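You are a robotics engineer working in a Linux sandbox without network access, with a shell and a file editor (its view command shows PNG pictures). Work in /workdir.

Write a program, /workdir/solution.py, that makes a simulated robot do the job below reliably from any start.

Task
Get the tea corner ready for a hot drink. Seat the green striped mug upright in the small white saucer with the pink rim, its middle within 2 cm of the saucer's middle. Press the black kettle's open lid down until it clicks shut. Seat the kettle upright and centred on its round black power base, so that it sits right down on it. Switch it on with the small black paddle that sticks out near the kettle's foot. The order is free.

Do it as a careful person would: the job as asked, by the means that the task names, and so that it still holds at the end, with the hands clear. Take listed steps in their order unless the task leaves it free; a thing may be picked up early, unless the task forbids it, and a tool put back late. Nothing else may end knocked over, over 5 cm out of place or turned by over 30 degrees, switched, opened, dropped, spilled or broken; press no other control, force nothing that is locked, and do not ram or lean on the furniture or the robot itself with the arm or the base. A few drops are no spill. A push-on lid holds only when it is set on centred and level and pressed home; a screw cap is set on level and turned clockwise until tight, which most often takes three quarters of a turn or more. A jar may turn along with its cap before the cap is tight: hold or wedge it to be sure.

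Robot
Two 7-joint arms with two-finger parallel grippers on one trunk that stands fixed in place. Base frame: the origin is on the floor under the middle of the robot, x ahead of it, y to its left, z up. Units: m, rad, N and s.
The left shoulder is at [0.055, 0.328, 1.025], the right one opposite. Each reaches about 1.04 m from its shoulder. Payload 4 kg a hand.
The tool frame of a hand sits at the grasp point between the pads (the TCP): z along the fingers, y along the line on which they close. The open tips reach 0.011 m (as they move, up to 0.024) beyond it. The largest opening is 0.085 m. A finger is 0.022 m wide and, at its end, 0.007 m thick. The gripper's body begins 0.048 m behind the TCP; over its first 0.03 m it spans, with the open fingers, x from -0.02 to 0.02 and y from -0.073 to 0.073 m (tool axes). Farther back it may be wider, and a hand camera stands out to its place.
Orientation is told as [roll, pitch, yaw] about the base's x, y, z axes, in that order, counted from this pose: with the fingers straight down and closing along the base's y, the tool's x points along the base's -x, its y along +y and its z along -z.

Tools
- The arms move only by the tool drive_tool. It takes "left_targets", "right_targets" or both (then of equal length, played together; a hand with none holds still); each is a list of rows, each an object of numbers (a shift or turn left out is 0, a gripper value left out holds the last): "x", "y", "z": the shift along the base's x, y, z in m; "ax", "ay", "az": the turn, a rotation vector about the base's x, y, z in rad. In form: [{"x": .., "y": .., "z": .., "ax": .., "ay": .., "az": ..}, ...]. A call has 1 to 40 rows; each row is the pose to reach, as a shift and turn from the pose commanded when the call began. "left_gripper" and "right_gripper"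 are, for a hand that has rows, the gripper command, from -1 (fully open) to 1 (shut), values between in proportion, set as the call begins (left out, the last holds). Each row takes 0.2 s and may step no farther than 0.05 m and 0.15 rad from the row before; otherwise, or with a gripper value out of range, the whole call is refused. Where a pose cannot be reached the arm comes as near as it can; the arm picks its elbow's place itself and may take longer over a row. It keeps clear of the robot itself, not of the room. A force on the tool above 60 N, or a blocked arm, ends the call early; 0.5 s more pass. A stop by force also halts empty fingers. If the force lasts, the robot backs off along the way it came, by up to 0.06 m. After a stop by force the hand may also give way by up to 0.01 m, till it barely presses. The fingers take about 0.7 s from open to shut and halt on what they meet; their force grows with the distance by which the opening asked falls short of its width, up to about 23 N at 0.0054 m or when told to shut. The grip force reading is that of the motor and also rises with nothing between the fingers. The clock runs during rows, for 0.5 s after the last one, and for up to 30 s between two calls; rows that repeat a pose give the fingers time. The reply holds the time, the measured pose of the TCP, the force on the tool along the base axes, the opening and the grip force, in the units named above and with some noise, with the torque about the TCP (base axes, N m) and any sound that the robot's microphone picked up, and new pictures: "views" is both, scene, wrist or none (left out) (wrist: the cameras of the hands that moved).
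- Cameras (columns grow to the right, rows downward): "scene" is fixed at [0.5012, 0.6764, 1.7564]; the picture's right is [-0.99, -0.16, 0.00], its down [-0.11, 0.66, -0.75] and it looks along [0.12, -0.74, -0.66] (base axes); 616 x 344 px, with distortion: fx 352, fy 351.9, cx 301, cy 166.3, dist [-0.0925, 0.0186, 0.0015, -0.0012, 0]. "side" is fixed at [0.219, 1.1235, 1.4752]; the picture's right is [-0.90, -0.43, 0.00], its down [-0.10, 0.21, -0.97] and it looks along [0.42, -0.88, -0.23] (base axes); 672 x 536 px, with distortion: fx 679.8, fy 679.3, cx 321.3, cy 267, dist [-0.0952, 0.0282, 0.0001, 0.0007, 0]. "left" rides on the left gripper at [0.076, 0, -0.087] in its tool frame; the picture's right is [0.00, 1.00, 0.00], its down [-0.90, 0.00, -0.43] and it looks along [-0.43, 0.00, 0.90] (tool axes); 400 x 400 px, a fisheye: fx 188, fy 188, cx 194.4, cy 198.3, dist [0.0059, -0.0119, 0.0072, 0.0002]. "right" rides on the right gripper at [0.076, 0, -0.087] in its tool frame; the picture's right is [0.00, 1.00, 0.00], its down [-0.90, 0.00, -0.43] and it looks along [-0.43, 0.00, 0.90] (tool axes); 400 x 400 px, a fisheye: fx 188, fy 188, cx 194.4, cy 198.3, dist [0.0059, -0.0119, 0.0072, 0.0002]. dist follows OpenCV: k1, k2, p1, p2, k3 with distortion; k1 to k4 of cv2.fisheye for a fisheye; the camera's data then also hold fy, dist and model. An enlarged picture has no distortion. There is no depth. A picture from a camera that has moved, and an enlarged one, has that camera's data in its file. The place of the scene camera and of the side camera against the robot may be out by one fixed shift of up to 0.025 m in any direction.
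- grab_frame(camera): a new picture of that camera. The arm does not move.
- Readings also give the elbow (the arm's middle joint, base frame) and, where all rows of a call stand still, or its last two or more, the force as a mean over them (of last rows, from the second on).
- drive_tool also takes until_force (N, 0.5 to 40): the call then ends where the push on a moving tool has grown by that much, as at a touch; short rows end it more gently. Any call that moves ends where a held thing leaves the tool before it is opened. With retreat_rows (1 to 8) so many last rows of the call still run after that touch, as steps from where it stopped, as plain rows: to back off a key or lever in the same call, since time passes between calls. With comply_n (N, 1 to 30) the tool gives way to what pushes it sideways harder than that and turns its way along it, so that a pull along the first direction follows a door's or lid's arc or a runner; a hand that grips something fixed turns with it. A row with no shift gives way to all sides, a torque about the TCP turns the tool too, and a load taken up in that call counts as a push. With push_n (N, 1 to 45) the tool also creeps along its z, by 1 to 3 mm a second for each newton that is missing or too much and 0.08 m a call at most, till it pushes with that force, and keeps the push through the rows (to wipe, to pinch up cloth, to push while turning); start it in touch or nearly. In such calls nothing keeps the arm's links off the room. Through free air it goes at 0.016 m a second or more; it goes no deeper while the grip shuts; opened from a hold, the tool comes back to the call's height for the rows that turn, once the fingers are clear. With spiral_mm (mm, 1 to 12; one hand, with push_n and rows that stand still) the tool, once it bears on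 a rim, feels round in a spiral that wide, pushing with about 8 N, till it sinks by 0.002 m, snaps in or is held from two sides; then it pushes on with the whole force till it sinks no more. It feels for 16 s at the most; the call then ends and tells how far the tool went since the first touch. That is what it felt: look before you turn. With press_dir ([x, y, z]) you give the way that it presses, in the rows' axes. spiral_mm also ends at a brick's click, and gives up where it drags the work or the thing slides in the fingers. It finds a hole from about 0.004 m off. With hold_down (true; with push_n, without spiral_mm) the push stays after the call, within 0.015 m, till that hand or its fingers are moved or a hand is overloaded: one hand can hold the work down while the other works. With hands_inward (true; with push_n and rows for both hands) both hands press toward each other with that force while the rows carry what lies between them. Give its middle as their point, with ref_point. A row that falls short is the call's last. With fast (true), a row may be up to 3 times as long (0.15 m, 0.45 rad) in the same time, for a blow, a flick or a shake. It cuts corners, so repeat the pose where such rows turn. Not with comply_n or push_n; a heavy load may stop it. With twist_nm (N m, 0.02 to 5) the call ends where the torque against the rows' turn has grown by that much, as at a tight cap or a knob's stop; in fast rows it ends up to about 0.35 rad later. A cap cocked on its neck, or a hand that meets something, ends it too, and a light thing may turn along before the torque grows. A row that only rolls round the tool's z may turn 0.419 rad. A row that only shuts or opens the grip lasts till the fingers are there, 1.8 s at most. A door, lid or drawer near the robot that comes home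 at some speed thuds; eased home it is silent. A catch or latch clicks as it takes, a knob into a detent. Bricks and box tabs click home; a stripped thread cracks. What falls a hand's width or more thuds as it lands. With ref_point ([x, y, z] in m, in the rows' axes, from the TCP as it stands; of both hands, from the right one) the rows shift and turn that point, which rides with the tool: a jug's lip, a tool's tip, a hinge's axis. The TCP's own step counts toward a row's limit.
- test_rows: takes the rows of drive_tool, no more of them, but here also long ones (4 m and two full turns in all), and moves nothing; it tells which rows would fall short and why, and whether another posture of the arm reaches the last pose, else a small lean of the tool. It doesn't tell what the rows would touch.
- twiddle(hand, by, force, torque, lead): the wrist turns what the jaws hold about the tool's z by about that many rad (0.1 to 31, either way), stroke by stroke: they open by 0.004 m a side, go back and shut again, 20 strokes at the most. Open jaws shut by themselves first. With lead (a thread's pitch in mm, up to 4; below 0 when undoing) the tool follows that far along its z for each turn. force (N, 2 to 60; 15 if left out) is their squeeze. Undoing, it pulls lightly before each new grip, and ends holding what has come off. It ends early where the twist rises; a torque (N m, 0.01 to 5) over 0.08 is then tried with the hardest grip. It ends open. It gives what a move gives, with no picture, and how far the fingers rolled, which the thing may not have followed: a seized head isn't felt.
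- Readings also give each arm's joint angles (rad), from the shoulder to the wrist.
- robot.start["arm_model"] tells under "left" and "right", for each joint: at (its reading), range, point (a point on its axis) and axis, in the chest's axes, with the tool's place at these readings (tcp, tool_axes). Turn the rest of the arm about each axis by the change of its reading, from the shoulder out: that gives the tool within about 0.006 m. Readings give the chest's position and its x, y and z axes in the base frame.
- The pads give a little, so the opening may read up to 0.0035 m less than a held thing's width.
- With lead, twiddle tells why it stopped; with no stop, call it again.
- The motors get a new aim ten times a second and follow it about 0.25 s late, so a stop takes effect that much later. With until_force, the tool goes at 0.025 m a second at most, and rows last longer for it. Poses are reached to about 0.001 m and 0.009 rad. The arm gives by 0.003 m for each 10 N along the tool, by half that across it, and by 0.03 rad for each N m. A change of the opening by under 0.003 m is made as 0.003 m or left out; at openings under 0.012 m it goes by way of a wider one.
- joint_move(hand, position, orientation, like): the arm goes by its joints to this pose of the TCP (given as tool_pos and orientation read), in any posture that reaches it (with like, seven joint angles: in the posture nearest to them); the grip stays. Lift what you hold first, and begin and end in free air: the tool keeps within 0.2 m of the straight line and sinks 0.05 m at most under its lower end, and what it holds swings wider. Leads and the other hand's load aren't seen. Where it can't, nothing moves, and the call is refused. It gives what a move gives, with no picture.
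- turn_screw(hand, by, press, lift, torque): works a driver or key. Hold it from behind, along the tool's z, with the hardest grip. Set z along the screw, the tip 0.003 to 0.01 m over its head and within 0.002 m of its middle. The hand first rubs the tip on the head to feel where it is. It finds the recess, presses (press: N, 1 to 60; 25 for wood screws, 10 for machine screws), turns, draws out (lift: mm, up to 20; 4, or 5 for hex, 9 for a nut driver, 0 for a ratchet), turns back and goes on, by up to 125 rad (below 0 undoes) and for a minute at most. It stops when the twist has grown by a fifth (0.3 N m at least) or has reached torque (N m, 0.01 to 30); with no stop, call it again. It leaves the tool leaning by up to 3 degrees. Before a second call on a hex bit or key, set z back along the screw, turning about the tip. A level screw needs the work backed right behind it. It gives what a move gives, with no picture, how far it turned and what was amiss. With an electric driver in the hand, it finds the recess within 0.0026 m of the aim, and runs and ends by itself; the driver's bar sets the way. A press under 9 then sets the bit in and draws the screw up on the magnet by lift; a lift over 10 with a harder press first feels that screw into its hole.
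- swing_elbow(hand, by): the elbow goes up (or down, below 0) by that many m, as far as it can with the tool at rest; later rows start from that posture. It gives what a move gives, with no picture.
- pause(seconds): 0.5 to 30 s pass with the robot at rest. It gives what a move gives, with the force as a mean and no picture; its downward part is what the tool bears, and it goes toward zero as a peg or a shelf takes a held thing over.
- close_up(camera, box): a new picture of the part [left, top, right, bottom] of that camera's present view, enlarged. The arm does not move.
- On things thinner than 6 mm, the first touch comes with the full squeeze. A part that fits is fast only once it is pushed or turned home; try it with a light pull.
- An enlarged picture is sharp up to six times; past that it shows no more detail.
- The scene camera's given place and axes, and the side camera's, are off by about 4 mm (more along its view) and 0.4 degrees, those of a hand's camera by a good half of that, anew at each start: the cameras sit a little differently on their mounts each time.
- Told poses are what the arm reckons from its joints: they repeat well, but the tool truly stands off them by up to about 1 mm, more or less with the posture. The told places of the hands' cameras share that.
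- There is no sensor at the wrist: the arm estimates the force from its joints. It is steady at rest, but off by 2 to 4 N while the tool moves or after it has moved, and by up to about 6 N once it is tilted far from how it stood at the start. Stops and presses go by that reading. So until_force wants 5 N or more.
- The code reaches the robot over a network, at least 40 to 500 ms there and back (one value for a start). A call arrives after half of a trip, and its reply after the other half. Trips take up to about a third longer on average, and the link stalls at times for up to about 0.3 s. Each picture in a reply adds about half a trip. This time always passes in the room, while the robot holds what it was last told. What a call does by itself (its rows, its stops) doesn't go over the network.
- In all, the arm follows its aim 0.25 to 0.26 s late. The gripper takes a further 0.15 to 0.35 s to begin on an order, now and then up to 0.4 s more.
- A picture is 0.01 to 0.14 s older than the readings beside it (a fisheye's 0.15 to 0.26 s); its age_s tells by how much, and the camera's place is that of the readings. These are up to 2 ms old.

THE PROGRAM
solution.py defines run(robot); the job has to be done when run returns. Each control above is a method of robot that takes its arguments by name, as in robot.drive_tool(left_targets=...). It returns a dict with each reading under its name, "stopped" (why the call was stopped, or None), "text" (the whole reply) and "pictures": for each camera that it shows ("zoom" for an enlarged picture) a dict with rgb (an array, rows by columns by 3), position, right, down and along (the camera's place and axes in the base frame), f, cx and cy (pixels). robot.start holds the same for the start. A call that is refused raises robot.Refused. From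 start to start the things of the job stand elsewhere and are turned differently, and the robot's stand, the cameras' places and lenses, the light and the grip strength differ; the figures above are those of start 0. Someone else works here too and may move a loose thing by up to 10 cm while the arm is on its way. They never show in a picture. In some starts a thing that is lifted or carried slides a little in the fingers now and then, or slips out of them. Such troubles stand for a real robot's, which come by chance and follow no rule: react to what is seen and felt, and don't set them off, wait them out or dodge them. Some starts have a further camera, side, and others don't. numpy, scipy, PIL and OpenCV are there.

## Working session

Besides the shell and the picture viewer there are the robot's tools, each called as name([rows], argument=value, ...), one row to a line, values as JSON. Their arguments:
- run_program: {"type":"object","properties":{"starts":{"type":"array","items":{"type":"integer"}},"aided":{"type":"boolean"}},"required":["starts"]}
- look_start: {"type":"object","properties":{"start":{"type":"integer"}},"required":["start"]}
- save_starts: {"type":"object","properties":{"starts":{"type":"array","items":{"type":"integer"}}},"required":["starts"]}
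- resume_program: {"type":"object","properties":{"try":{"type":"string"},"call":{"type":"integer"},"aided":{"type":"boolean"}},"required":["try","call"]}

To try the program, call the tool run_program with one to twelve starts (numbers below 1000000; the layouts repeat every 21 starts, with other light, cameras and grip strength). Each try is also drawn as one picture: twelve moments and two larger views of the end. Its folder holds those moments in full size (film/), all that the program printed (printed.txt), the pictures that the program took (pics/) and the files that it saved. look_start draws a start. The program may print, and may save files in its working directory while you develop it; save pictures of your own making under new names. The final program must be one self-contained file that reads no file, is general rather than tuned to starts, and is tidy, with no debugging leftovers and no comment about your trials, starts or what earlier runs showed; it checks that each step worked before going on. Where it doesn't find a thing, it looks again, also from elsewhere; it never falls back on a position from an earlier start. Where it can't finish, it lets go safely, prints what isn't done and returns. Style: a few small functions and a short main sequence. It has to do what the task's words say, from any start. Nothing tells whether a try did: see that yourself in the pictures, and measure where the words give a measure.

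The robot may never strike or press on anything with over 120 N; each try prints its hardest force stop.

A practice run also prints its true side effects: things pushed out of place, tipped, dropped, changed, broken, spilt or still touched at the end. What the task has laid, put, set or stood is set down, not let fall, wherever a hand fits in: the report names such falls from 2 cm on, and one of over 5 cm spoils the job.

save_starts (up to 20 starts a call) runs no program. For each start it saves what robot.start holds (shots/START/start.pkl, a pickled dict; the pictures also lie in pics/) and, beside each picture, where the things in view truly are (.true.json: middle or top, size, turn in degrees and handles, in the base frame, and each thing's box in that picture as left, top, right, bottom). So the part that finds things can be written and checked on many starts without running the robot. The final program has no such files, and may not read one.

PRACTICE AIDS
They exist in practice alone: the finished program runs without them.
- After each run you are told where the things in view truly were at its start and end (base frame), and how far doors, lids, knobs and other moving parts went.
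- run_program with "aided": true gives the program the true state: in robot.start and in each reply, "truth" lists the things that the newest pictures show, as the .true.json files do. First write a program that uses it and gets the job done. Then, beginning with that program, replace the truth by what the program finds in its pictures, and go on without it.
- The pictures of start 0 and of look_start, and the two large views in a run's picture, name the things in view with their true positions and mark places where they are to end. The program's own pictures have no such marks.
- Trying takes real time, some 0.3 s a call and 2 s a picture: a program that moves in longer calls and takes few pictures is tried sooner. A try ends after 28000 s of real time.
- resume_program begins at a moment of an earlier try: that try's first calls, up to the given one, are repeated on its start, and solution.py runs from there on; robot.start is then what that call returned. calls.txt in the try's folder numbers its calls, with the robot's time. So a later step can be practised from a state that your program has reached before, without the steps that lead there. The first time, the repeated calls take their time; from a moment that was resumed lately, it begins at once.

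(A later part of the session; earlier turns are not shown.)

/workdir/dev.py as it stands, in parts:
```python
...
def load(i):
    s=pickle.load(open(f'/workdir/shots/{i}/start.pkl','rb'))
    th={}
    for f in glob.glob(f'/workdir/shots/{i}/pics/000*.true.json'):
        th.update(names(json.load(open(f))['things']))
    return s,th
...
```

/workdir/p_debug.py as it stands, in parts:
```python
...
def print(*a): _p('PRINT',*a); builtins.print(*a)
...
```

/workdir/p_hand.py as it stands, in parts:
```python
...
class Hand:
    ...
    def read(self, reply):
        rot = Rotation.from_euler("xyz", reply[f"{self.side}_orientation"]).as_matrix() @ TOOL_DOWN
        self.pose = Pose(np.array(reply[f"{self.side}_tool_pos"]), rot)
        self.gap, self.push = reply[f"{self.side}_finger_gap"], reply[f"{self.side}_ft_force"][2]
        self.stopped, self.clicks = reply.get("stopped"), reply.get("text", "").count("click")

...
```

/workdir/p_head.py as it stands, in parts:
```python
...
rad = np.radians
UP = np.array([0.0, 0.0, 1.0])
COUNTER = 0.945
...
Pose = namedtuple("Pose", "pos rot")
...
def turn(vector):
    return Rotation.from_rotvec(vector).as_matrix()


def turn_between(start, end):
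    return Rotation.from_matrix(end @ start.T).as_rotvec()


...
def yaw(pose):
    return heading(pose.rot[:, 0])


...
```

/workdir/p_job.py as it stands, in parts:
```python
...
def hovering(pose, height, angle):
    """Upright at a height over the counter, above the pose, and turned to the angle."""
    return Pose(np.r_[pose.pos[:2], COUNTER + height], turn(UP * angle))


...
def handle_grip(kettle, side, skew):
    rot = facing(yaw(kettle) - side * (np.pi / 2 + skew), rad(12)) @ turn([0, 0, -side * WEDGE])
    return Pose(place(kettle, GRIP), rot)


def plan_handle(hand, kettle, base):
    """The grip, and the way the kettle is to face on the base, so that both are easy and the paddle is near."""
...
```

resume_program(try="014_start23", call=41, aided=true)

```text
start 23: the program ran to its end; ended at 112 s after 12 calls; force stops 0; side effects: kettle is still touched; picture: runs/015_start23/film.png
truly, at the start (base frame, m): green mug middle [0.641, 0.311, 0.993], turned 180.0 degrees; rose saucer middle [0.853, 0.232, 0.955], turned -128.0 degrees; kettle lid middle [0.747, -0.023, 1.209], turned to 81.9 degrees (shut 0.0, open 82.0); kettle middle [0.769, -0.021, 1.047], turned -175.0 degrees; kettle base top [0.814, -0.31, 0.962], turned -11.0 degrees; kettle switch middle [0.736, 0.07, 0.967], turned to -0.0 degrees (shut 0.0, open 14.0)
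truly, at the end (base frame, m): green mug middle [0.641, 0.311, 0.993], turned 180.0 degrees; rose saucer middle [0.853, 0.232, 0.955], turned -128.0 degrees; kettle lid middle [0.795, -0.014, 1.189], turned to -0.0 degrees (shut 0.0, open 82.0); kettle middle [0.772, -0.013, 1.083], turned -175.0 degrees; kettle base top [0.814, -0.31, 0.962], turned -11.0 degrees; kettle switch middle [0.741, 0.079, 1.004], turned to 0.0 degrees (shut 0.0, open 14.0); pull-out table middle [0.806, 0.02, 0.902], slid to 0.0 (shut 0.0, open 0.34); kettle base middle [0.814, -0.31, 0.956], turned 59.0 degrees; lid middle [1.03, -0.125, 1.118], turned 145.0 degrees; coffee jar middle [1.03, -0.125, 1.04], turned 145.0 degrees; biscuit tin lid middle [1.03, 0.1, 1.076], turned 180.0 degrees; biscuit tin middle [1.03, 0.1, 1.004], turned -180.0 degrees; box of green tea middle [1.005, -0.235, 0.971], turned -100.0 degrees; odds drawer middle [0.738, 0.18, 0.755], slid to 0.0 (shut 0.0, open 0.35); steel tray middle [1.035, -0.245, 0.955], turned -180.0 degrees
truly, parts that move: kettle lid turns from 0 (shut) to 82 (open) degrees: 81.9 at the start, -0 to 81.9 on the way, -0 at the end; kettle switch turns from 0 (shut) to 14 (open) degrees: -0 at the start, -0 to -0 on the way, 0 at the end; pull-out table slides from 0 (shut) to 340 (open) mm: 0 at the start, 0 to 0 on the way, 0 at the end; strip lamp switch turns from 0 (shut) to 18 (open) degrees: 0 at the start, 0 to 0 on the way, 0 at the end; tea box lid turns from 0 (shut) to 92 (open) degrees: -0 at the start, -0 to -0 on the way, -0 at the end; egg cup drawer slides from 0 (shut) to 350 (open) mm: 0 at the start, 0 to 0 on the way, 0 at the end; odds drawer slides from 0 (shut) to 350 (open) mm: 0 at the start, 0 to 0 on the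 way, 0 at the end
[ 0.685 -0.028  1.069] [ 1.171  0.998 -0.222] [-0.002  1.045 -0.005  0.855  1.815 -1.609 -0.689] [-2.4  1.7 -0.8] [-0.23  0.99  0.17] [0.4239, -0.3361, 1.236] None
[ 0.686 -0.028  1.069] [ 1.155  1.006 -0.236] [ 0.     1.044 -0.003  0.85   1.817 -1.611 -0.703] [  0.5   1.7 -10.4] [-0.44  1.09  0.25] [0.4241, -0.3349, 1.236] None
[ 0.686 -0.027  1.071] [ 1.155  1.017 -0.235] [ 0.     1.047 -0.003  0.841  1.815 -1.614 -0.719] [ -0.6   1.7 -11.4] [-0.4   1.18  0.09] [0.4238, -0.335, 1.235] None
[ 0.687 -0.028  1.072] [ 1.15   1.024 -0.239] [ 0.     1.052 -0.003  0.827  1.815 -1.62  -0.735] [ -1.2   1.9 -11.4] [-0.27  1.07 -0.09] [0.4251, -0.3351, 1.2331] None
[ 0.688 -0.028  1.073] [ 1.147  1.033 -0.241] [ 0.     1.054 -0.003  0.819  1.813 -1.623 -0.749] [ -0.4   0.2 -12.8] [-0.49  1.08  0.17] [0.4261, -0.335, 1.232] None
[ 0.688 -0.028  1.073] [ 1.149  1.037 -0.241] [ 0.     1.054 -0.003  0.82   1.813 -1.623 -0.752] [  1.1   0.3 -13.5] [-0.31  1.18  0.34] [0.4261, -0.335, 1.232] None
[ 0.688 -0.027  1.072] [ 1.119  1.072 -0.264] [ 0.003  1.066  0.002  0.799  1.812 -1.637 -0.798] [-2.3  3.6 -8.9] [-0.58  0.64  0.36] [0.4279, -0.3341, 1.2281] stopped in row 2 (right hand): the arm was blocked; the commanded pose is now the measured one
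[ 0.688 -0.028  1.075] [ 1.103  1.087 -0.281] [ 0.003  1.068  0.002  0.785  1.812 -1.642 -0.826] [ -1.1   0.9 -13.2] [-0.37  1.14  0.09] [0.429, -0.3342, 1.2281] None
[ 0.688 -0.028  1.076] [ 1.103  1.089 -0.281] [-0.241  1.19  -0.859  0.768  2.546 -1.363 -1.018] [ -0.1   0.2 -13. ] [-0.5  1.2  0.2] [0.4359, -0.43, 1.185] None
[ 0.687 -0.029  1.085] [ 1.131  1.063 -0.255] [-0.246  1.18  -0.869  0.773  2.548 -1.36  -1.   ] [ -1.4   1.8 -13.7] [-0.45  1.2   0.08] [0.4338, -0.432, 1.19] None
[ 0.688 -0.028  1.093] [ 1.143  1.051 -0.244] [-0.243  1.171 -0.871  0.763  2.548 -1.361 -1.   ] [ -0.3   0.5 -13.8] [-0.14  1.29  0.11] [0.4319, -0.43, 1.1929] None
[ 0.688 -0.028  1.099] [ 1.141  1.051 -0.246] [-0.241  1.164 -0.869  0.754  2.545 -1.37  -1.011] [ -2.5   1.1 -13.7] [-0.31  1.33 -0.04] [0.432, -0.429, 1.1962] None
[ 0.688 -0.028  1.104] [ 1.143  1.052 -0.244] [-0.237  1.159 -0.866  0.745  2.539 -1.377 -1.021] [ -2.    1.5 -14.2] [-0.29  1.23 -0.02] [0.431, -0.4279, 1.1979] None
```

```bash
cd /workdir; cat t11.py | head -40; cat > t12.py <<'EOF'
import pickle,types,sys
from dev import load
exec(open('p_head.py').read()+open('p_vision.py').read()+open('p_hand.py').read()+open('p_job.py').read())
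np.set_printoptions(suppress=True,linewidth=200,precision=2)
BASES={2:(.814,-.31)}
def layout(i):
    s,T=load(i)
    for j in (i,i+21):
        try:
            s2,T2=load(j); T={**T2,**T}
        except Exception: pass
    k=T['kettle']; R=turn(UP*rad(k['yaw'])); K=Pose(np.array(k['centre'])-R@[.029,0,.102],R)
    b=T['kettle base_top']['top'] if 'kettle base_top' in T else T['kettle base']['centre']
    return s,K,Pose(np.r_[b[:2],COUNTER],np.eye(3)),T
def chain(h,q):
    P=list(h.points)+[h.start_pose.pos]; A=list(h.axes); rot=h.start_pose.rot
    for i in range(7):
        S=turn(A[i]*(q[i]-h.start_joints[i]))
        for j in range(i+1,8): P[j]=P[i]+S@(P[j]-P[i])
        for j in range(i+1,7): A[j]=S@A[j]
        rot=S@rot
    return P,A,rot
def tau(h,q,com,w=15):
    P,A,rot=chain(h,q); ms=[(2.3,(P[1]+P[3])/2),(1.3,(P[3]+P[5])/2),(2,(P[5]+P[7])/2),(w/9.8,com)]
    return abs(sum(m*9.8*np.cross(p-P[1],-UP)@A[1] for m,p in ms)),P[3]
def ik(h,pose,q3,bend=-1):
    def errors(q):
        P,A,rot=chain(h,q); return np.r_[100*(P[7]-pose.pos),20*turn_between(rot,pose.rot),[0.3,0,2,0.3,0.1,0.2,0.1]*(q-easy)]
    easy=np.array([0,.4,q3,1.6,0,.6*bend,0]); low,high=h.limits.T+[[.15],[-.15]]; high[5]=0
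    return min((least_squares(errors,easy+[0,0,0,0,r,.4*bend,0],bounds=(low,high)) for r in(-1.2,1.2,2.2)),key=lambda f:f.cost).x
if __name__=='__main__':
  for i in range(21):
    s,K,B,T=layout(i); h=Hand(types.SimpleNamespace(start=s),'right'); grip,gy=plan_handle(h,K,B)
    side=1 if gy<rad(200) else -1; there=handle_grip(hovering(B,.03,gy),side,0)
    print('%2d'%i,'side',side,K.pos[:2],B.pos[:2],'yaw %.0f %.0f'%(np.degrees(yaw(K))%360,np.degrees(gy)))
    for q3 in(0,-.7,-1.1):
        qa,qb=ik(h,grip,q3),ik(h,there,q3); ta,ea=tau(h,qa,K.pos); tb,eb=tau(h,qb,B.pos)
        print('    ',q3,'%.1f'%ta,qa,ea,'| %.1f'%tb,qb,eb)
EOF
python3 t12.py
```

```text
import pickle,time,sys
from dev import load
exec(''.join(open(f).read() for f in ('p_head.py','p_vision.py','p_hand.py','p_job.py')))
from ev import t_kettle,t_base,t_mug,t_saucer
np.set_printoptions(suppress=True,linewidth=200,precision=1)
class Rb: pass
for s in range(int(sys.argv[1]),21,2):
    st,T=load(s); rb=Rb(); rb.start=st; C=Corner(rb); k=t_kettle(T); b=t_base(T); m=t_mug(T); sc=t_saucer(T); t0=time.time()
    h,p=easiest_way(C.hands,place(k,[.12,0,.26]),yaw(k)+np.pi,rad(50),rad(45))
    o='%d a%.0f lid %s %.0f s%.1f/%.1f'%(s,np.degrees(yaw(k)),h.side[0],np.degrees(wrap(heading(p.rot[:,2])-yaw(k)-np.pi)),h.strain(p),h.posture(tip_at(place(k,KNOB),p.rot))[1])
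    g,gy=plan_handle(C.right,k,b); side=1 if gy<3.3 else -1; kk=Pose(b.pos+.016*UP,turn(UP*gy))
    o+=' | g %.0f gy %.0f %s s%.1f %s s%.1f'%(np.degrees(wrap(heading(g.rot[:,2])-yaw(k))),np.degrees(gy),C.right.posture(g,-1)[0],C.right.strain(g,-1),C.right.posture(handle_grip(kk,side,0),-1)[0],C.right.strain(handle_grip(kk,side,0),-1))
    op=PADDLE@[.109,0,.036]; iw=heading(kk.rot@-op); h,p=easiest_way(C.hands,place(kk,op),iw,rad(45),rad(50))
    o+=' | sw %s %.0f s%.1f'%(h.side[0],np.degrees(wrap(heading(p.rot[:,2])-iw)),h.strain(p))
    h,p=easiest_way([C.left],m.pos+.068*UP,0,rad(40),rad(50))
    o+=' | mug %.0f s%.1f/%.1f t%.0f'%(np.degrees(heading(p.rot[:,2])),h.strain(p),h.posture(Pose(sc.pos+.105*UP,p.rot))[1],time.time()-t0)
    print(o.replace('. ','').replace('  ',' '),flush=True)
 0 side 1 [ 0.69 -0.07] [ 0.68 -0.45] yaw 170 160
     0 26.0 [-0.04  0.63 -0.    1.76  1.62 -1.32 -0.19] [ 0.31 -0.34  1.37] | 26.4 [-0.72  0.74  0.01  1.4   1.95 -1.76 -0.35] [ 0.27 -0.52  1.33]
     -0.7 21.6 [-0.47  0.75 -0.69  1.75  1.88 -0.93 -0.27] [ 0.31 -0.47  1.33] | 22.9 [-1.09  0.86 -0.69  1.38  2.31 -1.44 -0.54] [ 0.2  -0.61  1.3 ]
     -1.1 19.3 [-0.66  0.94 -1.09  1.74  2.2  -0.65 -0.46] [ 0.32 -0.54  1.28] | 21.2 [-1.23  1.02 -1.09  1.37  2.61 -1.27 -0.75] [ 0.17 -0.67  1.25]
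 1 side 1 [0.63 0.03] [ 0.76 -0.21] yaw 176 160
     0 25.5 [ 0.15  0.59 -0.    1.84  1.54 -1.26 -0.15] [ 0.29 -0.3   1.37] | 27.7 [-0.25  0.66  0.    1.58  1.68 -1.37 -0.35] [ 0.31 -0.4   1.36]
     -0.7 21.0 [-0.3   0.72 -0.7   1.82  1.76 -0.87 -0.18] [ 0.32 -0.42  1.34] | 23.5 [-0.65  0.77 -0.69  1.56  2.01 -1.   -0.46] [ 0.29 -0.51  1.33]
     -1.1 18.7 [-0.49  0.91 -1.09  1.82  2.04 -0.57 -0.33] [ 0.35 -0.49  1.29] | 21.5 [-0.82  0.95 -1.09  1.55  2.37 -0.77 -0.67] [ 0.28 -0.58  1.28]
 2 side 1 [ 0.8  -0.02] [ 0.81 -0.31] yaw 185 160
     0 34.0 [-0.    1.01 -0.    0.92  1.8  -1.58 -0.62] [ 0.42 -0.34  1.25] | 30.9 [-0.39  0.83  0.    1.22  1.78 -1.52 -0.52] [ 0.34 -0.45  1.31]
     -0.7 31.7 [-0.24  1.11 -0.69  0.91  2.36 -1.31 -0.77] [ 0.42 -0.43  1.22] | 27.7 [-0.71  0.94 -0.69  1.21  2.24 -1.19 -0.67] [ 0.31 -0.56  1.28]
     -1.1 30.6 [-0.33  1.23 -1.09  0.9   2.75 -1.19 -0.93] [ 0.43 -0.47  1.17] | 26.2 [-0.84  1.08 -1.09  1.2   2.62 -1.03 -0.87] [ 0.3  -0.61  1.23]
 3 side 1 [ 0.68 -0.08] [ 0.72 -0.27] yaw 180 160
     0 26.6 [-0.11  0.71 -0.    1.59  1.8  -1.51 -0.26] [ 0.33 -0.36  1.34] | 25.8 [-0.38  0.63  0.    1.64  1.75 -1.46 -0.31] [ 0.29 -0.43  1.37]
     -0.7 22.5 [-0.51  0.83 -0.69  1.57  2.14 -1.14 -0.42] [ 0.33 -0.49  1.31] | 21.5 [-0.8   0.74 -0.69  1.62  2.06 -1.1  -0.43] [ 0.25 -0.54  1.34]
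     -1.1 20.5 [-0.67  1.01 -1.09  1.57  2.48 -0.91 -0.65] [ 0.33 -0.56  1.25] | 19.4 [-0.97  0.92 -1.09  1.62  2.37 -0.87 -0.64] [ 0.24 -0.61  1.28]
 4 side 1 [ 0.7 -0.1] [ 0.75 -0.34] yaw 194 160
     0 29.3 [-0.15  0.9  -0.    1.18  1.95 -1.8  -0.4 ] [ 0.38 -0.38  1.29] | 27.7 [-0.5   0.73  0.    1.43  1.83 -1.58 -0.39] [ 0.3  -0.47  1.34]
     -0.7 26.3 [-0.45  1.01 -0.69  1.16  2.39 -1.5  -0.61] [ 0.38 -0.49  1.25] | 24.0 [-0.87  0.85 -0.69  1.41  2.21 -1.24 -0.55] [ 0.26 -0.57  1.31]
     -1.1 25.0 [-0.57  1.16 -1.09  1.15  2.73 -1.36 -0.8 ] [ 0.38 -0.54  1.2 ] | 22.2 [-1.02  1.01 -1.09  1.4   2.54 -1.05 -0.76] [ 0.24 -0.64  1.25]
 5 side -1 [0.59 0.01] [ 0.64 -0.28] yaw 240 230
     0 23.9 [ 1.07  0.6  -0.01  1.83 -1.73 -1.44  0.14] [ 0.18 -0.12  1.37] | 19.8 [ 0.5   0.34 -0.01  2.2  -1.39 -1.2   0.04] [ 0.18 -0.27  1.42]
     -0.7 25.8 [ 0.62  0.72 -0.7   1.82 -1.52 -1.83  0.12] [ 0.29 -0.18  1.34] | 21.2 [-0.02  0.43 -0.7   2.18 -1.34 -1.47  0.09] [ 0.23 -0.34  1.41]
     -1.1 25.8 [ 0.57  0.76 -0.8   1.82 -1.48 -1.89  0.12] [ 0.3  -0.18  1.33] | 20.9 [-0.26  0.6  -1.09  2.17 -1.27 -1.73  0.16] [ 0.28 -0.4   1.38]
 6 side 1 [ 0.63 -0.13] [ 0.67 -0.33] yaw 180 160
     0 23.6 [-0.22  0.64 -0.    1.74  1.88 -1.57 -0.16] [ 0.3  -0.39  1.36] | 23.7 [-0.55  0.6   0.    1.69  1.86 -1.58 -0.25] [ 0.26 -0.46  1.37]
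     -0.7 19.2 [-0.65  0.76 -0.69  1.72  2.15 -1.21 -0.33] [ 0.28 -0.51  1.33] | 19.4 [-0.98  0.71 -0.69  1.68  2.13 -1.24 -0.4 ] [ 0.21 -0.56  1.35]
     -1.1 17.2 [-0.84  0.95 -1.09  1.72  2.45 -0.97 -0.56] [ 0.28 -0.59  1.27] | 17.3 [-1.16  0.89 -1.09  1.67  2.41 -1.01 -0.61] [ 0.18 -0.63  1.29]
 7 side 1 [ 0.67 -0.16] [ 0.69 -0.38] yaw 145 160
     0 22.7 [-0.03  0.44 -0.    2.16  1.16 -1.1   0.08] [ 0.24 -0.34  1.4 ] | 25.3 [-0.61  0.67  0.01  1.55  1.9  -1.65 -0.3 ] [ 0.27 -0.48  1.35]
     -0.7 18.3 [-0.54  0.56 -0.69  2.15  1.14 -0.78  0.26] [ 0.24 -0.45  1.38] | 21.3 [-1.01  0.79 -0.69  1.53  2.22 -1.31 -0.48] [ 0.21 -0.58  1.32]
     -1.1 15.8 [-0.77  0.75 -1.09  2.14  1.02 -0.51  0.5 ] [ 0.26 -0.53  1.34] | 19.5 [-1.17  0.96 -1.09  1.52  2.52 -1.11 -0.69] [ 0.18 -0.65  1.27]
 8 side 1 [0.62 0.1 ] [ 0.62 -0.25] yaw 184 160
     0 27.2 [ 0.25  0.66 -0.01  1.7   1.59 -1.29 -0.23] [ 0.31 -0.27  1.36] | 20.3 [-0.43  0.45  0.    1.98  1.77 -1.47 -0.14] [ 0.23 -0.41  1.4 ]
     -0.7 22.9 [-0.17  0.78 -0.7   1.68  1.89 -0.9  -0.3 ] [ 0.35 -0.39  1.33] | 15.4 [-0.92  0.56 -0.69  1.96  1.93 -1.14 -0.23] [ 0.19 -0.51  1.38]
     -1.1 20.7 [-0.35  0.97 -1.09  1.68  2.23 -0.63 -0.5 ] [ 0.38 -0.46  1.27] | 13.0 [-1.13  0.74 -1.09  1.95  2.14 -0.88 -0.38] [ 0.17 -0.59  1.34]
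 9 side -1 [ 0.75 -0.09] [ 0.78 -0.48] yaw 219 230
     0 30.0 [ 0.78  0.84 -0.01  1.32 -1.8  -1.54  0.4 ] [ 0.29 -0.11  1.31] | 27.5 [-0.1   0.49  0.    1.91 -0.88 -0.79 -0.02] [ 0.26 -0.36  1.4 ]
     -0.7 31.6 [ 0.47  0.94 -0.64  1.3  -1.43 -1.89  0.39] [ 0.36 -0.18  1.28] | 26.8 [-0.57  0.6  -0.69  1.89 -0.88 -1.07  0.26] [ 0.25 -0.46  1.37]
     -1.1 31.5 [ 0.46  0.94 -0.65  1.31 -1.43 -1.89  0.39] [ 0.36 -0.19  1.28] | 25.6 [-0.78  0.79 -1.09  1.88 -0.82 -1.3   0.47] [ 0.26 -0.54  1.33]
10 side 1 [ 0.64 -0.09] [ 0.67 -0.32] yaw 179 160
     0 24.3 [-0.13  0.63 -0.    1.75  1.8  -1.49 -0.18] [ 0.31 -0.37  1.36] | 23.5 [-0.53  0.59  0.    1.72  1.85 -1.57 -0.24] [ 0.26 -0.45  1.38]
     -0.7 19.9 [-0.56  0.76 -0.69  1.74  2.07 -1.12 -0.32] [ 0.3  -0.49  1.33] | 19.1 [-0.97  0.7  -0.69  1.7   2.11 -1.22 -0.39] [ 0.21 -0.56  1.35]
     -1.1 17.7 [-0.75  0.94 -1.09  1.73  2.38 -0.87 -0.54] [ 0.3  -0.57  1.28] | 17.0 [-1.15  0.88 -1.09  1.69  2.39 -0.99 -0.59] [ 0.18 -0.63  1.3 ]
11 side 1 [ 0.68 -0.09] [ 0.84 -0.34] yaw 197 160
     0 28.8 [-0.15  0.9  -0.    1.18  1.98 -1.84 -0.38] [ 0.38 -0.38  1.29] | 32.6 [-0.43  0.91  0.    1.04  1.79 -1.57 -0.6 ] [ 0.36 -0.47  1.28]
     -0.7 25.9 [-0.45  1.01 -0.69  1.17  2.41 -1.54 -0.59] [ 0.37 -0.49  1.25] | 29.9 [-0.7   1.01 -0.69  1.02  2.31 -1.27 -0.75] [ 0.33 -0.56  1.25]
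     -1.1 24.6 [-0.57  1.15 -1.09  1.16  2.73 -1.41 -0.79] [ 0.38 -0.54  1.2 ] | 28.7 [-0.81  1.14 -1.09  1.02  2.69 -1.14 -0.93] [ 0.32 -0.61  1.2 ]
12 side 1 [ 0.65 -0.08] [ 0.67 -0.37] yaw 189 160
     0 26.3 [-0.13  0.75 -0.    1.51  1.91 -1.65 -0.27] [ 0.34 -0.37  1.33] | 24.2 [-0.61  0.63  0.01  1.62  1.9  -1.64 -0.27] [ 0.26 -0.48  1.36]
     -0.7 22.4 [-0.51  0.87 -0.69  1.49  2.27 -1.3  -0.46] [ 0.34 -0.49  1.3 ] | 20.1 [-1.03  0.75 -0.69  1.61  2.19 -1.3  -0.44] [ 0.2  -0.58  1.34]
     -1.1 20.7 [-0.67  1.04 -1.09  1.48  2.59 -1.11 -0.69] [ 0.34 -0.56  1.24] | 18.1 [-1.2   0.93 -1.09  1.6   2.48 -1.09 -0.65] [ 0.17 -0.64  1.28]
13 side 1 [ 0.57 -0.04] [ 0.66 -0.36] yaw 94 160
     0 24.4 [ 1.07  0.58 -0.01  1.87 -1.25 -1.06  1.25] [ 0.18 -0.13  1.38] | 23.7 [-0.62  0.62  0.01  1.66  1.9  -1.64 -0.25] [ 0.26 -0.48  1.37]
     -0.7 26.1 [ 0.62  0.71 -0.7   1.85 -1.11 -1.43  1.4 ] [ 0.28 -0.18  1.35] | 19.5 [-1.04  0.73 -0.69  1.64  2.18 -1.3  -0.42] [ 0.2  -0.57  1.34]
     -1.1 26.2 [ 0.42  0.9  -1.09  1.85 -0.95 -1.7   1.56] [ 0.36 -0.2   1.29] | 17.5 [-1.22  0.91 -1.09  1.63  2.46 -1.08 -0.63] [ 0.17 -0.64  1.29]
14 side 1 [ 0.68 -0.07] [ 0.67 -0.36] yaw 179 160
     0 26.3 [-0.09  0.69 -0.    1.63  1.77 -1.48 -0.25] [ 0.33 -0.36  1.35] | 24.1 [-0.6   0.63  0.01  1.64  1.89 -1.63 -0.26] [ 0.26 -0.47  1.37]
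     -0.7 22.1 [-0.5   0.82 -0.69  1.61  2.1  -1.1  -0.4 ] [ 0.32 -0.48  1.32] | 19.9 [-1.02  0.74 -0.69  1.62  2.18 -1.29 -0.43] [ 0.2  -0.57  1.34]
     -1.1 20.1 [-0.66  1.   -1.09  1.6   2.45 -0.87 -0.62] [ 0.33 -0.55  1.26] | 17.9 [-1.19  0.92 -1.09  1.62  2.47 -1.07 -0.64] [ 0.17 -0.64  1.28]
15 side 1 [ 0.56 -0.1 ] [ 0.64 -0.33] yaw 83 160
     0 23.2 [ 1.05  0.59 -0.01  1.86 -1.4  -1.17  1.28] [ 0.18 -0.13  1.38] | 22.0 [-0.59  0.55  0.01  1.79  1.89 -1.6  -0.2 ] [ 0.24 -0.46  1.38]
     -0.7 25.2 [ 0.6   0.71 -0.7   1.84 -1.23 -1.55  1.38] [ 0.29 -0.18  1.35] | 17.5 [-1.04  0.67 -0.69  1.77  2.12 -1.26 -0.35] [ 0.18 -0.56  1.36]
     -1.1 25.5 [ 0.41  0.9  -1.09  1.84 -1.05 -1.84  1.5 ] [ 0.36 -0.21  1.29] | 15.4 [-1.23  0.85 -1.09  1.76  2.37 -1.03 -0.55] [ 0.15 -0.63  1.31]
16 side -1 [0.66 0.02] [ 0.78 -0.26] yaw 221 230
     0 29.5 [ 1.    0.87 -0.01  1.24 -1.89 -1.7   0.4 ] [ 0.24 -0.06  1.3 ] | 27.2 [ 0.4   0.55 -0.    1.79 -1.39 -1.09  0.23] [ 0.27 -0.25  1.38]
     -0.7 30.6 [ 0.81  0.91 -0.39  1.24 -1.68 -1.89  0.35] [ 0.29 -0.09  1.29] | 28.0 [-0.04  0.67 -0.7   1.77 -1.21 -1.45  0.33] [ 0.32 -0.35  1.36]
     -1.1 30.6 [ 0.8   0.9  -0.4   1.24 -1.67 -1.89  0.35] [ 0.29 -0.1   1.29] | 27.7 [-0.23  0.85 -1.09  1.76 -1.04 -1.72  0.46] [ 0.36 -0.41  1.31]
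17 side 1 [ 0.63 -0.05] [ 0.73 -0.38] yaw 87 160
     0 26.9 [ 0.97  0.67 -0.01  1.68 -1.33 -1.05  1.37] [ 0.21 -0.12  1.35] | 27.4 [-0.57  0.74  0.    1.4   1.87 -1.64 -0.39] [ 0.3  -0.49  1.34]
     -0.7 28.5 [ 0.56  0.8  -0.7   1.66 -1.11 -1.43  1.51] [ 0.32 -0.18  1.32] | 23.8 [-0.94  0.85 -0.69  1.39  2.24 -1.31 -0.56] [ 0.24 -0.59  1.3 ]
     -1.1 28.6 [ 0.39  0.98 -1.09  1.65 -0.91 -1.69  1.66] [ 0.38 -0.21  1.26] | 22.1 [-1.08  1.02 -1.09  1.38  2.57 -1.13 -0.77] [ 0.22 -0.65  1.25]
18 side -1 [ 0.65 -0.07] [ 0.77 -0.4 ] yaw 220 230
     0 26.0 [ 0.94  0.73 -0.01  1.56 -1.89 -1.62  0.25] [ 0.23 -0.11  1.34] | 26.4 [ 0.1   0.48 -0.    1.93 -1.08 -0.91  0.07] [ 0.25 -0.32  1.4 ]
     -0.7 27.6 [ 0.64  0.79 -0.51  1.55 -1.68 -1.89  0.19] [ 0.3  -0.16  1.32] | 26.4 [-0.38  0.59 -0.69  1.92 -1.02 -1.22  0.27] [ 0.27 -0.42  1.38]
     -1.1 27.6 [ 0.63  0.79 -0.53  1.55 -1.67 -1.89  0.19] [ 0.3  -0.16  1.32] | 25.5 [-0.59  0.77 -1.09  1.91 -0.93 -1.46  0.43] [ 0.3  -0.5   1.33]
19 side 1 [ 0.59 -0.08] [ 0.73 -0.42] yaw 180 160
     0 22.1 [-0.13  0.57 -0.    1.89  1.8  -1.49 -0.1 ] [ 0.28 -0.36  1.38] | 28.3 [-0.62  0.79  0.    1.3   1.89 -1.7  -0.42] [ 0.3  -0.51  1.32]
     -0.7 17.5 [-0.59  0.69 -0.69  1.87  2.02 -1.12 -0.23] [ 0.28 -0.48  1.35] | 24.9 [-0.96  0.9  -0.69  1.29  2.29 -1.38 -0.6 ] [ 0.24 -0.6   1.29]
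     -1.1 15.3 [-0.78  0.88 -1.09  1.87  2.29 -0.85 -0.43] [ 0.28 -0.56  1.3 ] | 23.4 [-1.09  1.06 -1.09  1.28  2.62 -1.21 -0.8 ] [ 0.22 -0.66  1.24]
20 side 1 [ 0.57 -0.21] [ 0.75 -0.42] yaw 88 160
     0 19.7 [ 0.86  0.42 -0.01  2.22 -1.06 -1.08  1.03] [ 0.18 -0.2   1.41] | 28.9 [-0.61  0.81  0.    1.26  1.88 -1.7  -0.45] [ 0.31 -0.51  1.31]
     -0.7 21.5 [ 0.35  0.53 -0.7   2.2  -1.05 -1.37  1.2 ] [ 0.26 -0.27  1.39] | 25.7 [-0.94  0.92 -0.69  1.24  2.3  -1.39 -0.63] [ 0.25 -0.6   1.28]
     -1.1 21.7 [ 0.12  0.72 -1.09  2.19 -1.   -1.63  1.35] [ 0.33 -0.31  1.35] | 24.2 [-1.07  1.07 -1.09  1.23  2.64 -1.23 -0.82] [ 0.23 -0.66  1.23]
```

```bash
cd /workdir && cat mk.sh && cat p_head.py p_vision.py
```

```text
cd /workdir; cat p_head.py p_vision.py p_hand.py p_job.py > final.py
if [ "$1" = final ]; then cp final.py solution.py; else cat final.py p_debug.py > solution.py; fi
python3 -c "import ast;ast.parse(open('/workdir/solution.py').read())"; wc -l final.py
"""Get the tea corner ready: shut the kettle, seat it, switch it on, and put the mug in its saucer."""
from collections import namedtuple

import cv2
import numpy as np
from scipy.optimize import least_squares
from scipy.spatial.transform import Rotation

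rad = np.radians
UP = np.array([0.0, 0.0, 1.0])
COUNTER = 0.945
RANDOM = np.random.default_rng(0)

Pose = namedtuple("Pose", "pos rot")


class Trouble(Exception):
    """A step could not be carried out."""


# ---------------------------------------------------------------- geometry

def level(angle):
    return np.stack([np.cos(angle), np.sin(angle), np.zeros_like(angle)], -1)


def heading(vector):
    return np.arctan2(vector[..., 1], vector[..., 0])


def wrap(angle):
    return (angle + np.pi) % (2 * np.pi) - np.pi


def turn(vector):
    return Rotation.from_rotvec(vector).as_matrix()


def turn_between(start, end):
    return Rotation.from_matrix(end @ start.T).as_rotvec()


def facing(azimuth, tilt):
    """Tool axes with the fingers pointing along azimuth, tilted down, and the camera on top."""
    z = level(azimuth) * np.cos(tilt) - UP * np.sin(tilt)
    x = level(azimuth) * np.sin(tilt) + UP * np.cos(tilt)
    return np.c_[x, np.cross(z, x), z]


def place(pose, point):
    return pose.pos + pose.rot @ point


def yaw(pose):
    return heading(pose.rot[:, 0])


def lean(pose):
    return np.arccos(min(pose.rot[2, 2], 1.0))


def apart(a, b):
    return np.linalg.norm((a.pos - b.pos)[:2])


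# ---------------------------------------------------------------- shapes of the things
# Each thing's frame has its origin under the middle of its foot, and x toward its handle.
# An edge is a row of: point, tangent, outward hint, radius, and how deep the thing is behind it.

def edges(corners, radius=None, spacing=0.012):
    """The two sides of a rod along the corners or, without a radius, the border of a plate."""
    corners = np.asarray(corners, float)
    run = np.r_[0, np.cumsum(np.linalg.norm(np.diff(corners, axis=0), axis=1))]
    marks = np.linspace(0, run[-1], round(run[-1] / spacing) + 1)
    path = np.array([np.interp(marks, run, axis) for axis in corners.T]).T
    points, tangents = (path[1:] + path[:-1]) / 2, np.diff(path, axis=0)
    ones = np.ones((len(points), 1))
    if radius is None:
        return np.c_[points, tangents, points - points.mean(0), 0 * ones, ones]
    return np.vstack([np.c_[points, way * tangents, 0 * points, radius * ones, radius * ones] for way in (1, -1)])


def ring(radius, height):
    return radius * level(np.linspace(0, 2 * np.pi, 49)) + height * UP


def cone_edges(eyes, r0, z0, r1, z1, count=14):
    """The outline of an upright, cut-off cone, as seen from each of the eyes."""
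    slope = (r1 - r0) / (z1 - z0)
    front, eye_height = heading(eyes)[:, None], eyes[:, 2:]
    half = np.arccos(np.clip((r0 + slope * (eye_height - z0)) / np.hypot(eyes[:, :1], eyes[:, 1:2]), -1, 1))
    arc = np.linspace(-0.95, 0.95, count)
    rise = np.linspace(0.04, 0.96, int((z1 - z0) / 0.01))
    top = np.where(eye_height > z1, front + np.pi + arc * (np.pi - half), front + arc * half)
    out = level(np.hstack([front + arc * half, top, front - half + 0 * rise, front + half + 0 * rise]))
    share = np.r_[0 * arc, 0 * arc + 1, rise, rise][:, None]
    points = out * (r0 + share * (r1 - r0)) + UP * (z0 + share * (z1 - z0))
    tangents = np.where(share % 1 == 0, np.cross(UP, out), UP + slope * out)
    ones = np.ones_like(points[..., :1])
    return np.concatenate([points, tangents, points - UP * (z0 + z1) / 2, 0 * ones, ones], -1)


def behind_cone(points, rays, r0, z0, r1, z1):
    """Which points are hidden by an upright cone, given the rays from the eye to them."""
    rays = rays / np.linalg.norm(rays[..., :2], axis=-1, keepdims=True)
    past_axis = (points * rays)[..., :2].sum(-1)
    chord = min(r0, r1) ** 2 - (points[..., :2] ** 2).sum(-1) + past_axis ** 2
    past_wall = past_axis - np.sqrt(np.abs(chord))
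    return (chord > 0) & (past_wall > 0.015) & (points[..., 2] - past_wall * rays[..., 2] < z1)


def on_lid(points, opening):
    """Points of the shut lid, swung open about its hinge."""
    return HINGE + (np.asarray(points) - HINGE) @ turn([0, opening, 0]).T


Shape = namedtuple("Shape", "name cue cone edges middle size")

HINGE = np.array([0.059, 0, 0.209])
LID_OPEN = rad(82)
KNOB = np.array([-0.012, 0, 0.239])
GRIP = np.array([0.114, 0, 0.125])
PADDLE = turn(UP * rad(-60))
SEAT_HEIGHT = 0.016

HANDLE = edges([[0.070, 0, 0.190], [0.095, 0, 0.190], [0.108, 0, 0.185], [0.116, 0, 0.172], [0.118, 0, 0.150],
                [0.121, 0, 0.072], [0.119, 0, 0.058], [0.110, 0, 0.048], [0.082, 0, 0.041]], 0.0105)
SWITCH = edges(np.array([[0.097, -0.013, 0.022], [0.121, -0.013, 0.022], [0.121, 0.013, 0.022],
                         [0.097, 0.013, 0.022]]) @ PADDLE.T, spacing=0.006)
LID = edges(on_lid(np.maximum(ring(0.058, 0.209), [-0.041, -1, 0]), LID_OPEN))

OPEN_KETTLE = Shape("kettle", "dark", (0.070, 0.006, 0.055, 0.206), np.r_[HANDLE, SWITCH, LID], 0.16, 0.2)
KETTLE = Shape("kettle", "dark", (0.0703, 0.009, 0.0525, 0.209), np.r_[HANDLE, SWITCH], 0.11, 0.18)
BASE = Shape("power base", "dark", (0.084, 0.0, 0.083, 0.026), np.zeros((0, 11)), 0.01, 0.12)
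MUG = Shape("mug", "green", (0.032, 0.011, 0.041, 0.096),
            np.r_[edges(ring(0.039, 0.094), 0.0015),
                  edges([[0.045, 0, 0.082], [0.066, 0, 0.083], [0.075, 0, 0.068], [0.068, 0, 0.042],
                         [0.045, 0, 0.024]], 0.003, 0.008)], 0.05, 0.11)
HELD_MUG = Shape("mug", "green or dark", None, np.r_[edges(ring(0.0385, 0.094), 0.001, 0.008),
                                                       edges(ring(0.0308, 0.048), spacing=0.008)], 0.05, 0.11)
SAUCER = Shape("saucer", "pink", None, edges(ring(0.0495, 0.021), 0.001), 0.02, 0.09)


# ---------------------------------------------------------------- seeing

CLEARLY_SEEN = 0.33


def project(picture, rays):
    """Columns and rows of rays given in the camera's axes."""
    x, y, z = np.moveaxis(rays, -1, 0)
    scale = 1 / np.maximum(z, 1e-3)
    if "dist" in picture:
        aside = np.hypot(x, y) + 1e-9
        angle = np.arctan2(aside, z)
        scale = angle * np.polyval([*picture["dist"][::-1], 1], angle ** 2) / aside
    return (np.float32(picture["cx"] + picture["f"] * x * scale),
            np.float32(picture["cy"] + picture.get("fy", picture["f"]) * y * scale))


def camera_pose(picture):
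    return Pose(picture["position"], np.c_[picture["right"], picture["down"], picture["along"]])


class View:
    """A picture of a hand's camera, without that hand's fingers and without the cover, a shape and its pose."""

    def __init__(self, picture, hand, cover=None):
        self.picture, (self.eye, self.axes) = picture, camera_pose(picture)
        rgb = picture["rgb"].astype(np.float32)
        usable = self.clear_of_fingers(hand) & (self.clear_of(*cover) if cover else True)
        grey = rgb.mean(2)
        usual = np.percentile(grey[usable] if usable.any() else grey, 60) + 1
        green = (rgb[..., 1] - rgb[..., 0]) / (grey + 0.3 * usual)
        dark = -np.minimum(grey / usual, 1) / 0.3
        cues = {"dark": dark, "green": green / 0.07, "pink": -green / 0.04, "green or dark": green / 0.07 + dark}
        self.cues = {name: np.float32(np.where(usable, cue, np.nan)) for name, cue in cues.items()}

    def clear_of_fingers(self, hand):
        rows, columns = np.indices(self.picture["rgb"].shape[:2])
        flat = np.stack([columns - self.picture["cx"], rows - self.picture["cy"]], -1) / self.picture["f"]
        off = np.linalg.norm(flat, axis=-1) + 1e-9
        angle = off if "dist" in self.picture else np.arctan(off)
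        rays = np.dstack([flat, off / np.tan(angle)]) @ self.axes.T @ hand.pose.rot
        clear = angle < 1.06
        for below_camera in (0.063, 0.076, 0.089):
            way = below_camera / np.maximum(-rays[..., 0], 1e-6)
            behind_tips, aside = 0.114 - 0.15 * hand.gap - way * rays[..., 2], abs(way * rays[..., 1]) - hand.gap / 2
            finger = (behind_tips > 0) & (aside > -0.003 - np.maximum(behind_tips - 0.035, 0) * 0.5)
            clear &= ~(finger & (aside < 0.014 + 0.9 * behind_tips) | (behind_tips > 0.06))
        return clear

    def clear_of(self, shape, pose):
        r0, z0, r1, z1 = shape.cone
        body = np.r_[ring(r0 + 0.003, z0 - 0.005), ring(r1 + 0.003, z1)] @ pose.rot.T + pose.pos
        hull = cv2.convexHull(np.int32(project(self.picture, (body - self.eye) @ self.axes)).T.clip(-9999, 9999))
        return cv2.fillConvexPoly(np.ones(self.picture["rgb"].shape[:2], np.uint8), hull, 0) > 0

    def contrasts(self, shape, pos, rot, width):
        """For each pose and edge: how much more of the shape's cue lies inside than width (m) outside."""
        eyes = np.einsum("ni,nij->nj", self.eye - pos, rot)
        rows = np.broadcast_to(shape.edges, (len(pos), *shape.edges.shape))
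        if shape.cone:
            rows = np.concatenate([cone_edges(eyes, *shape.cone), rows], 1)
        rays, radius, depth = rows[..., :3] - eyes[:, None], rows[..., 9:10], rows[..., 10:]
        normals = np.cross(rows[..., 3:6], rays)
        normals /= np.linalg.norm(normals, axis=-1, keepdims=True) + 1e-12
        normals[(normals * rows[..., 6:9]).sum(-1) < 0] *= -1
        pixel = np.linalg.norm(rays, axis=-1, keepdims=True) / self.picture["f"]
        reach = np.maximum(width, 1.2 * pixel)
        blur = np.mean(reach / pixel) / 2
        cue = cv2.GaussianBlur(self.cues[shape.cue], (2 * int(blur + 1) + 1,) * 2, blur)
        to_camera = rot.swapaxes(1, 2) @ self.axes
        inside, outside = (cv2.remap(cue, *project(self.picture, (rays + shift * normals) @ to_camera),
                                     cv2.INTER_LINEAR, borderValue=np.nan)
                           for shift in (radius - np.minimum(reach, depth), radius + reach))
        hidden = behind_cone(rows[..., :3], rays, *shape.cone) if shape.cone else False
        return np.where(hidden, np.nan, np.tanh(inside - outside))


def fit(shape, views, guess, spread, pivot=np.zeros(3), count=1500, rounds=14):
    """The pose whose outline best fits the views, within spread (3 shifts, 3 turns about pivot) of the guess."""
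    def poses(changes):
        rot = guess.rot @ turn(changes[:, 3:])
        return guess.pos + (pivot + changes[:, :3]) @ guess.rot.T - rot @ pivot, rot

    spread = np.array(spread, float)
    changes = spread * RANDOM.uniform(-1, 1, (count, 6))
    for step in 0.75 ** np.arange(rounds):
        score = sum(np.nansum(view.contrasts(shape, *poses(changes), 0.01 * step), 1)
                    / np.linalg.norm(view.eye - guess.pos) ** 2 for view in views)
        best = changes[np.argsort(-score)[:15]]
        jitter = step * np.minimum(spread / 2, [0.012] * 3 + [0.06, 0.06, 0.15]) * RANDOM.normal(size=(180, 6))
        changes = np.r_[best, np.clip(np.repeat(best, 12, 0) + jitter, -spread, spread)]
    return Pose(*(part[0] for part in poses(best)))


def match(shape, views, pose):
    """How well the outline shows at this pose, from 0 to 1, in the best of the views."""
    seen = [view.contrasts(shape, pose.pos[None], pose.rot[None], 0.004)[0] for view in views]
    return max(np.nansum(c) / max(np.isfinite(c).sum(), 0.6 * len(c)) for c in seen)


def locate(shape, views, near, reach, count=8000):
    """The best upright pose within reach (x and y) of a place."""
    pose = fit(shape, views, Pose(near, np.eye(3)), [*reach, 0, 0, 0, np.pi], count=count, rounds=8)
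    pose = fit(shape, views, pose, [0.01, 0.01, 0, 0, 0, np.pi], rounds=6)
    return fit(shape, views, pose, [0.015, 0.015, 0, 0, 0, 0.2], count=300)
```

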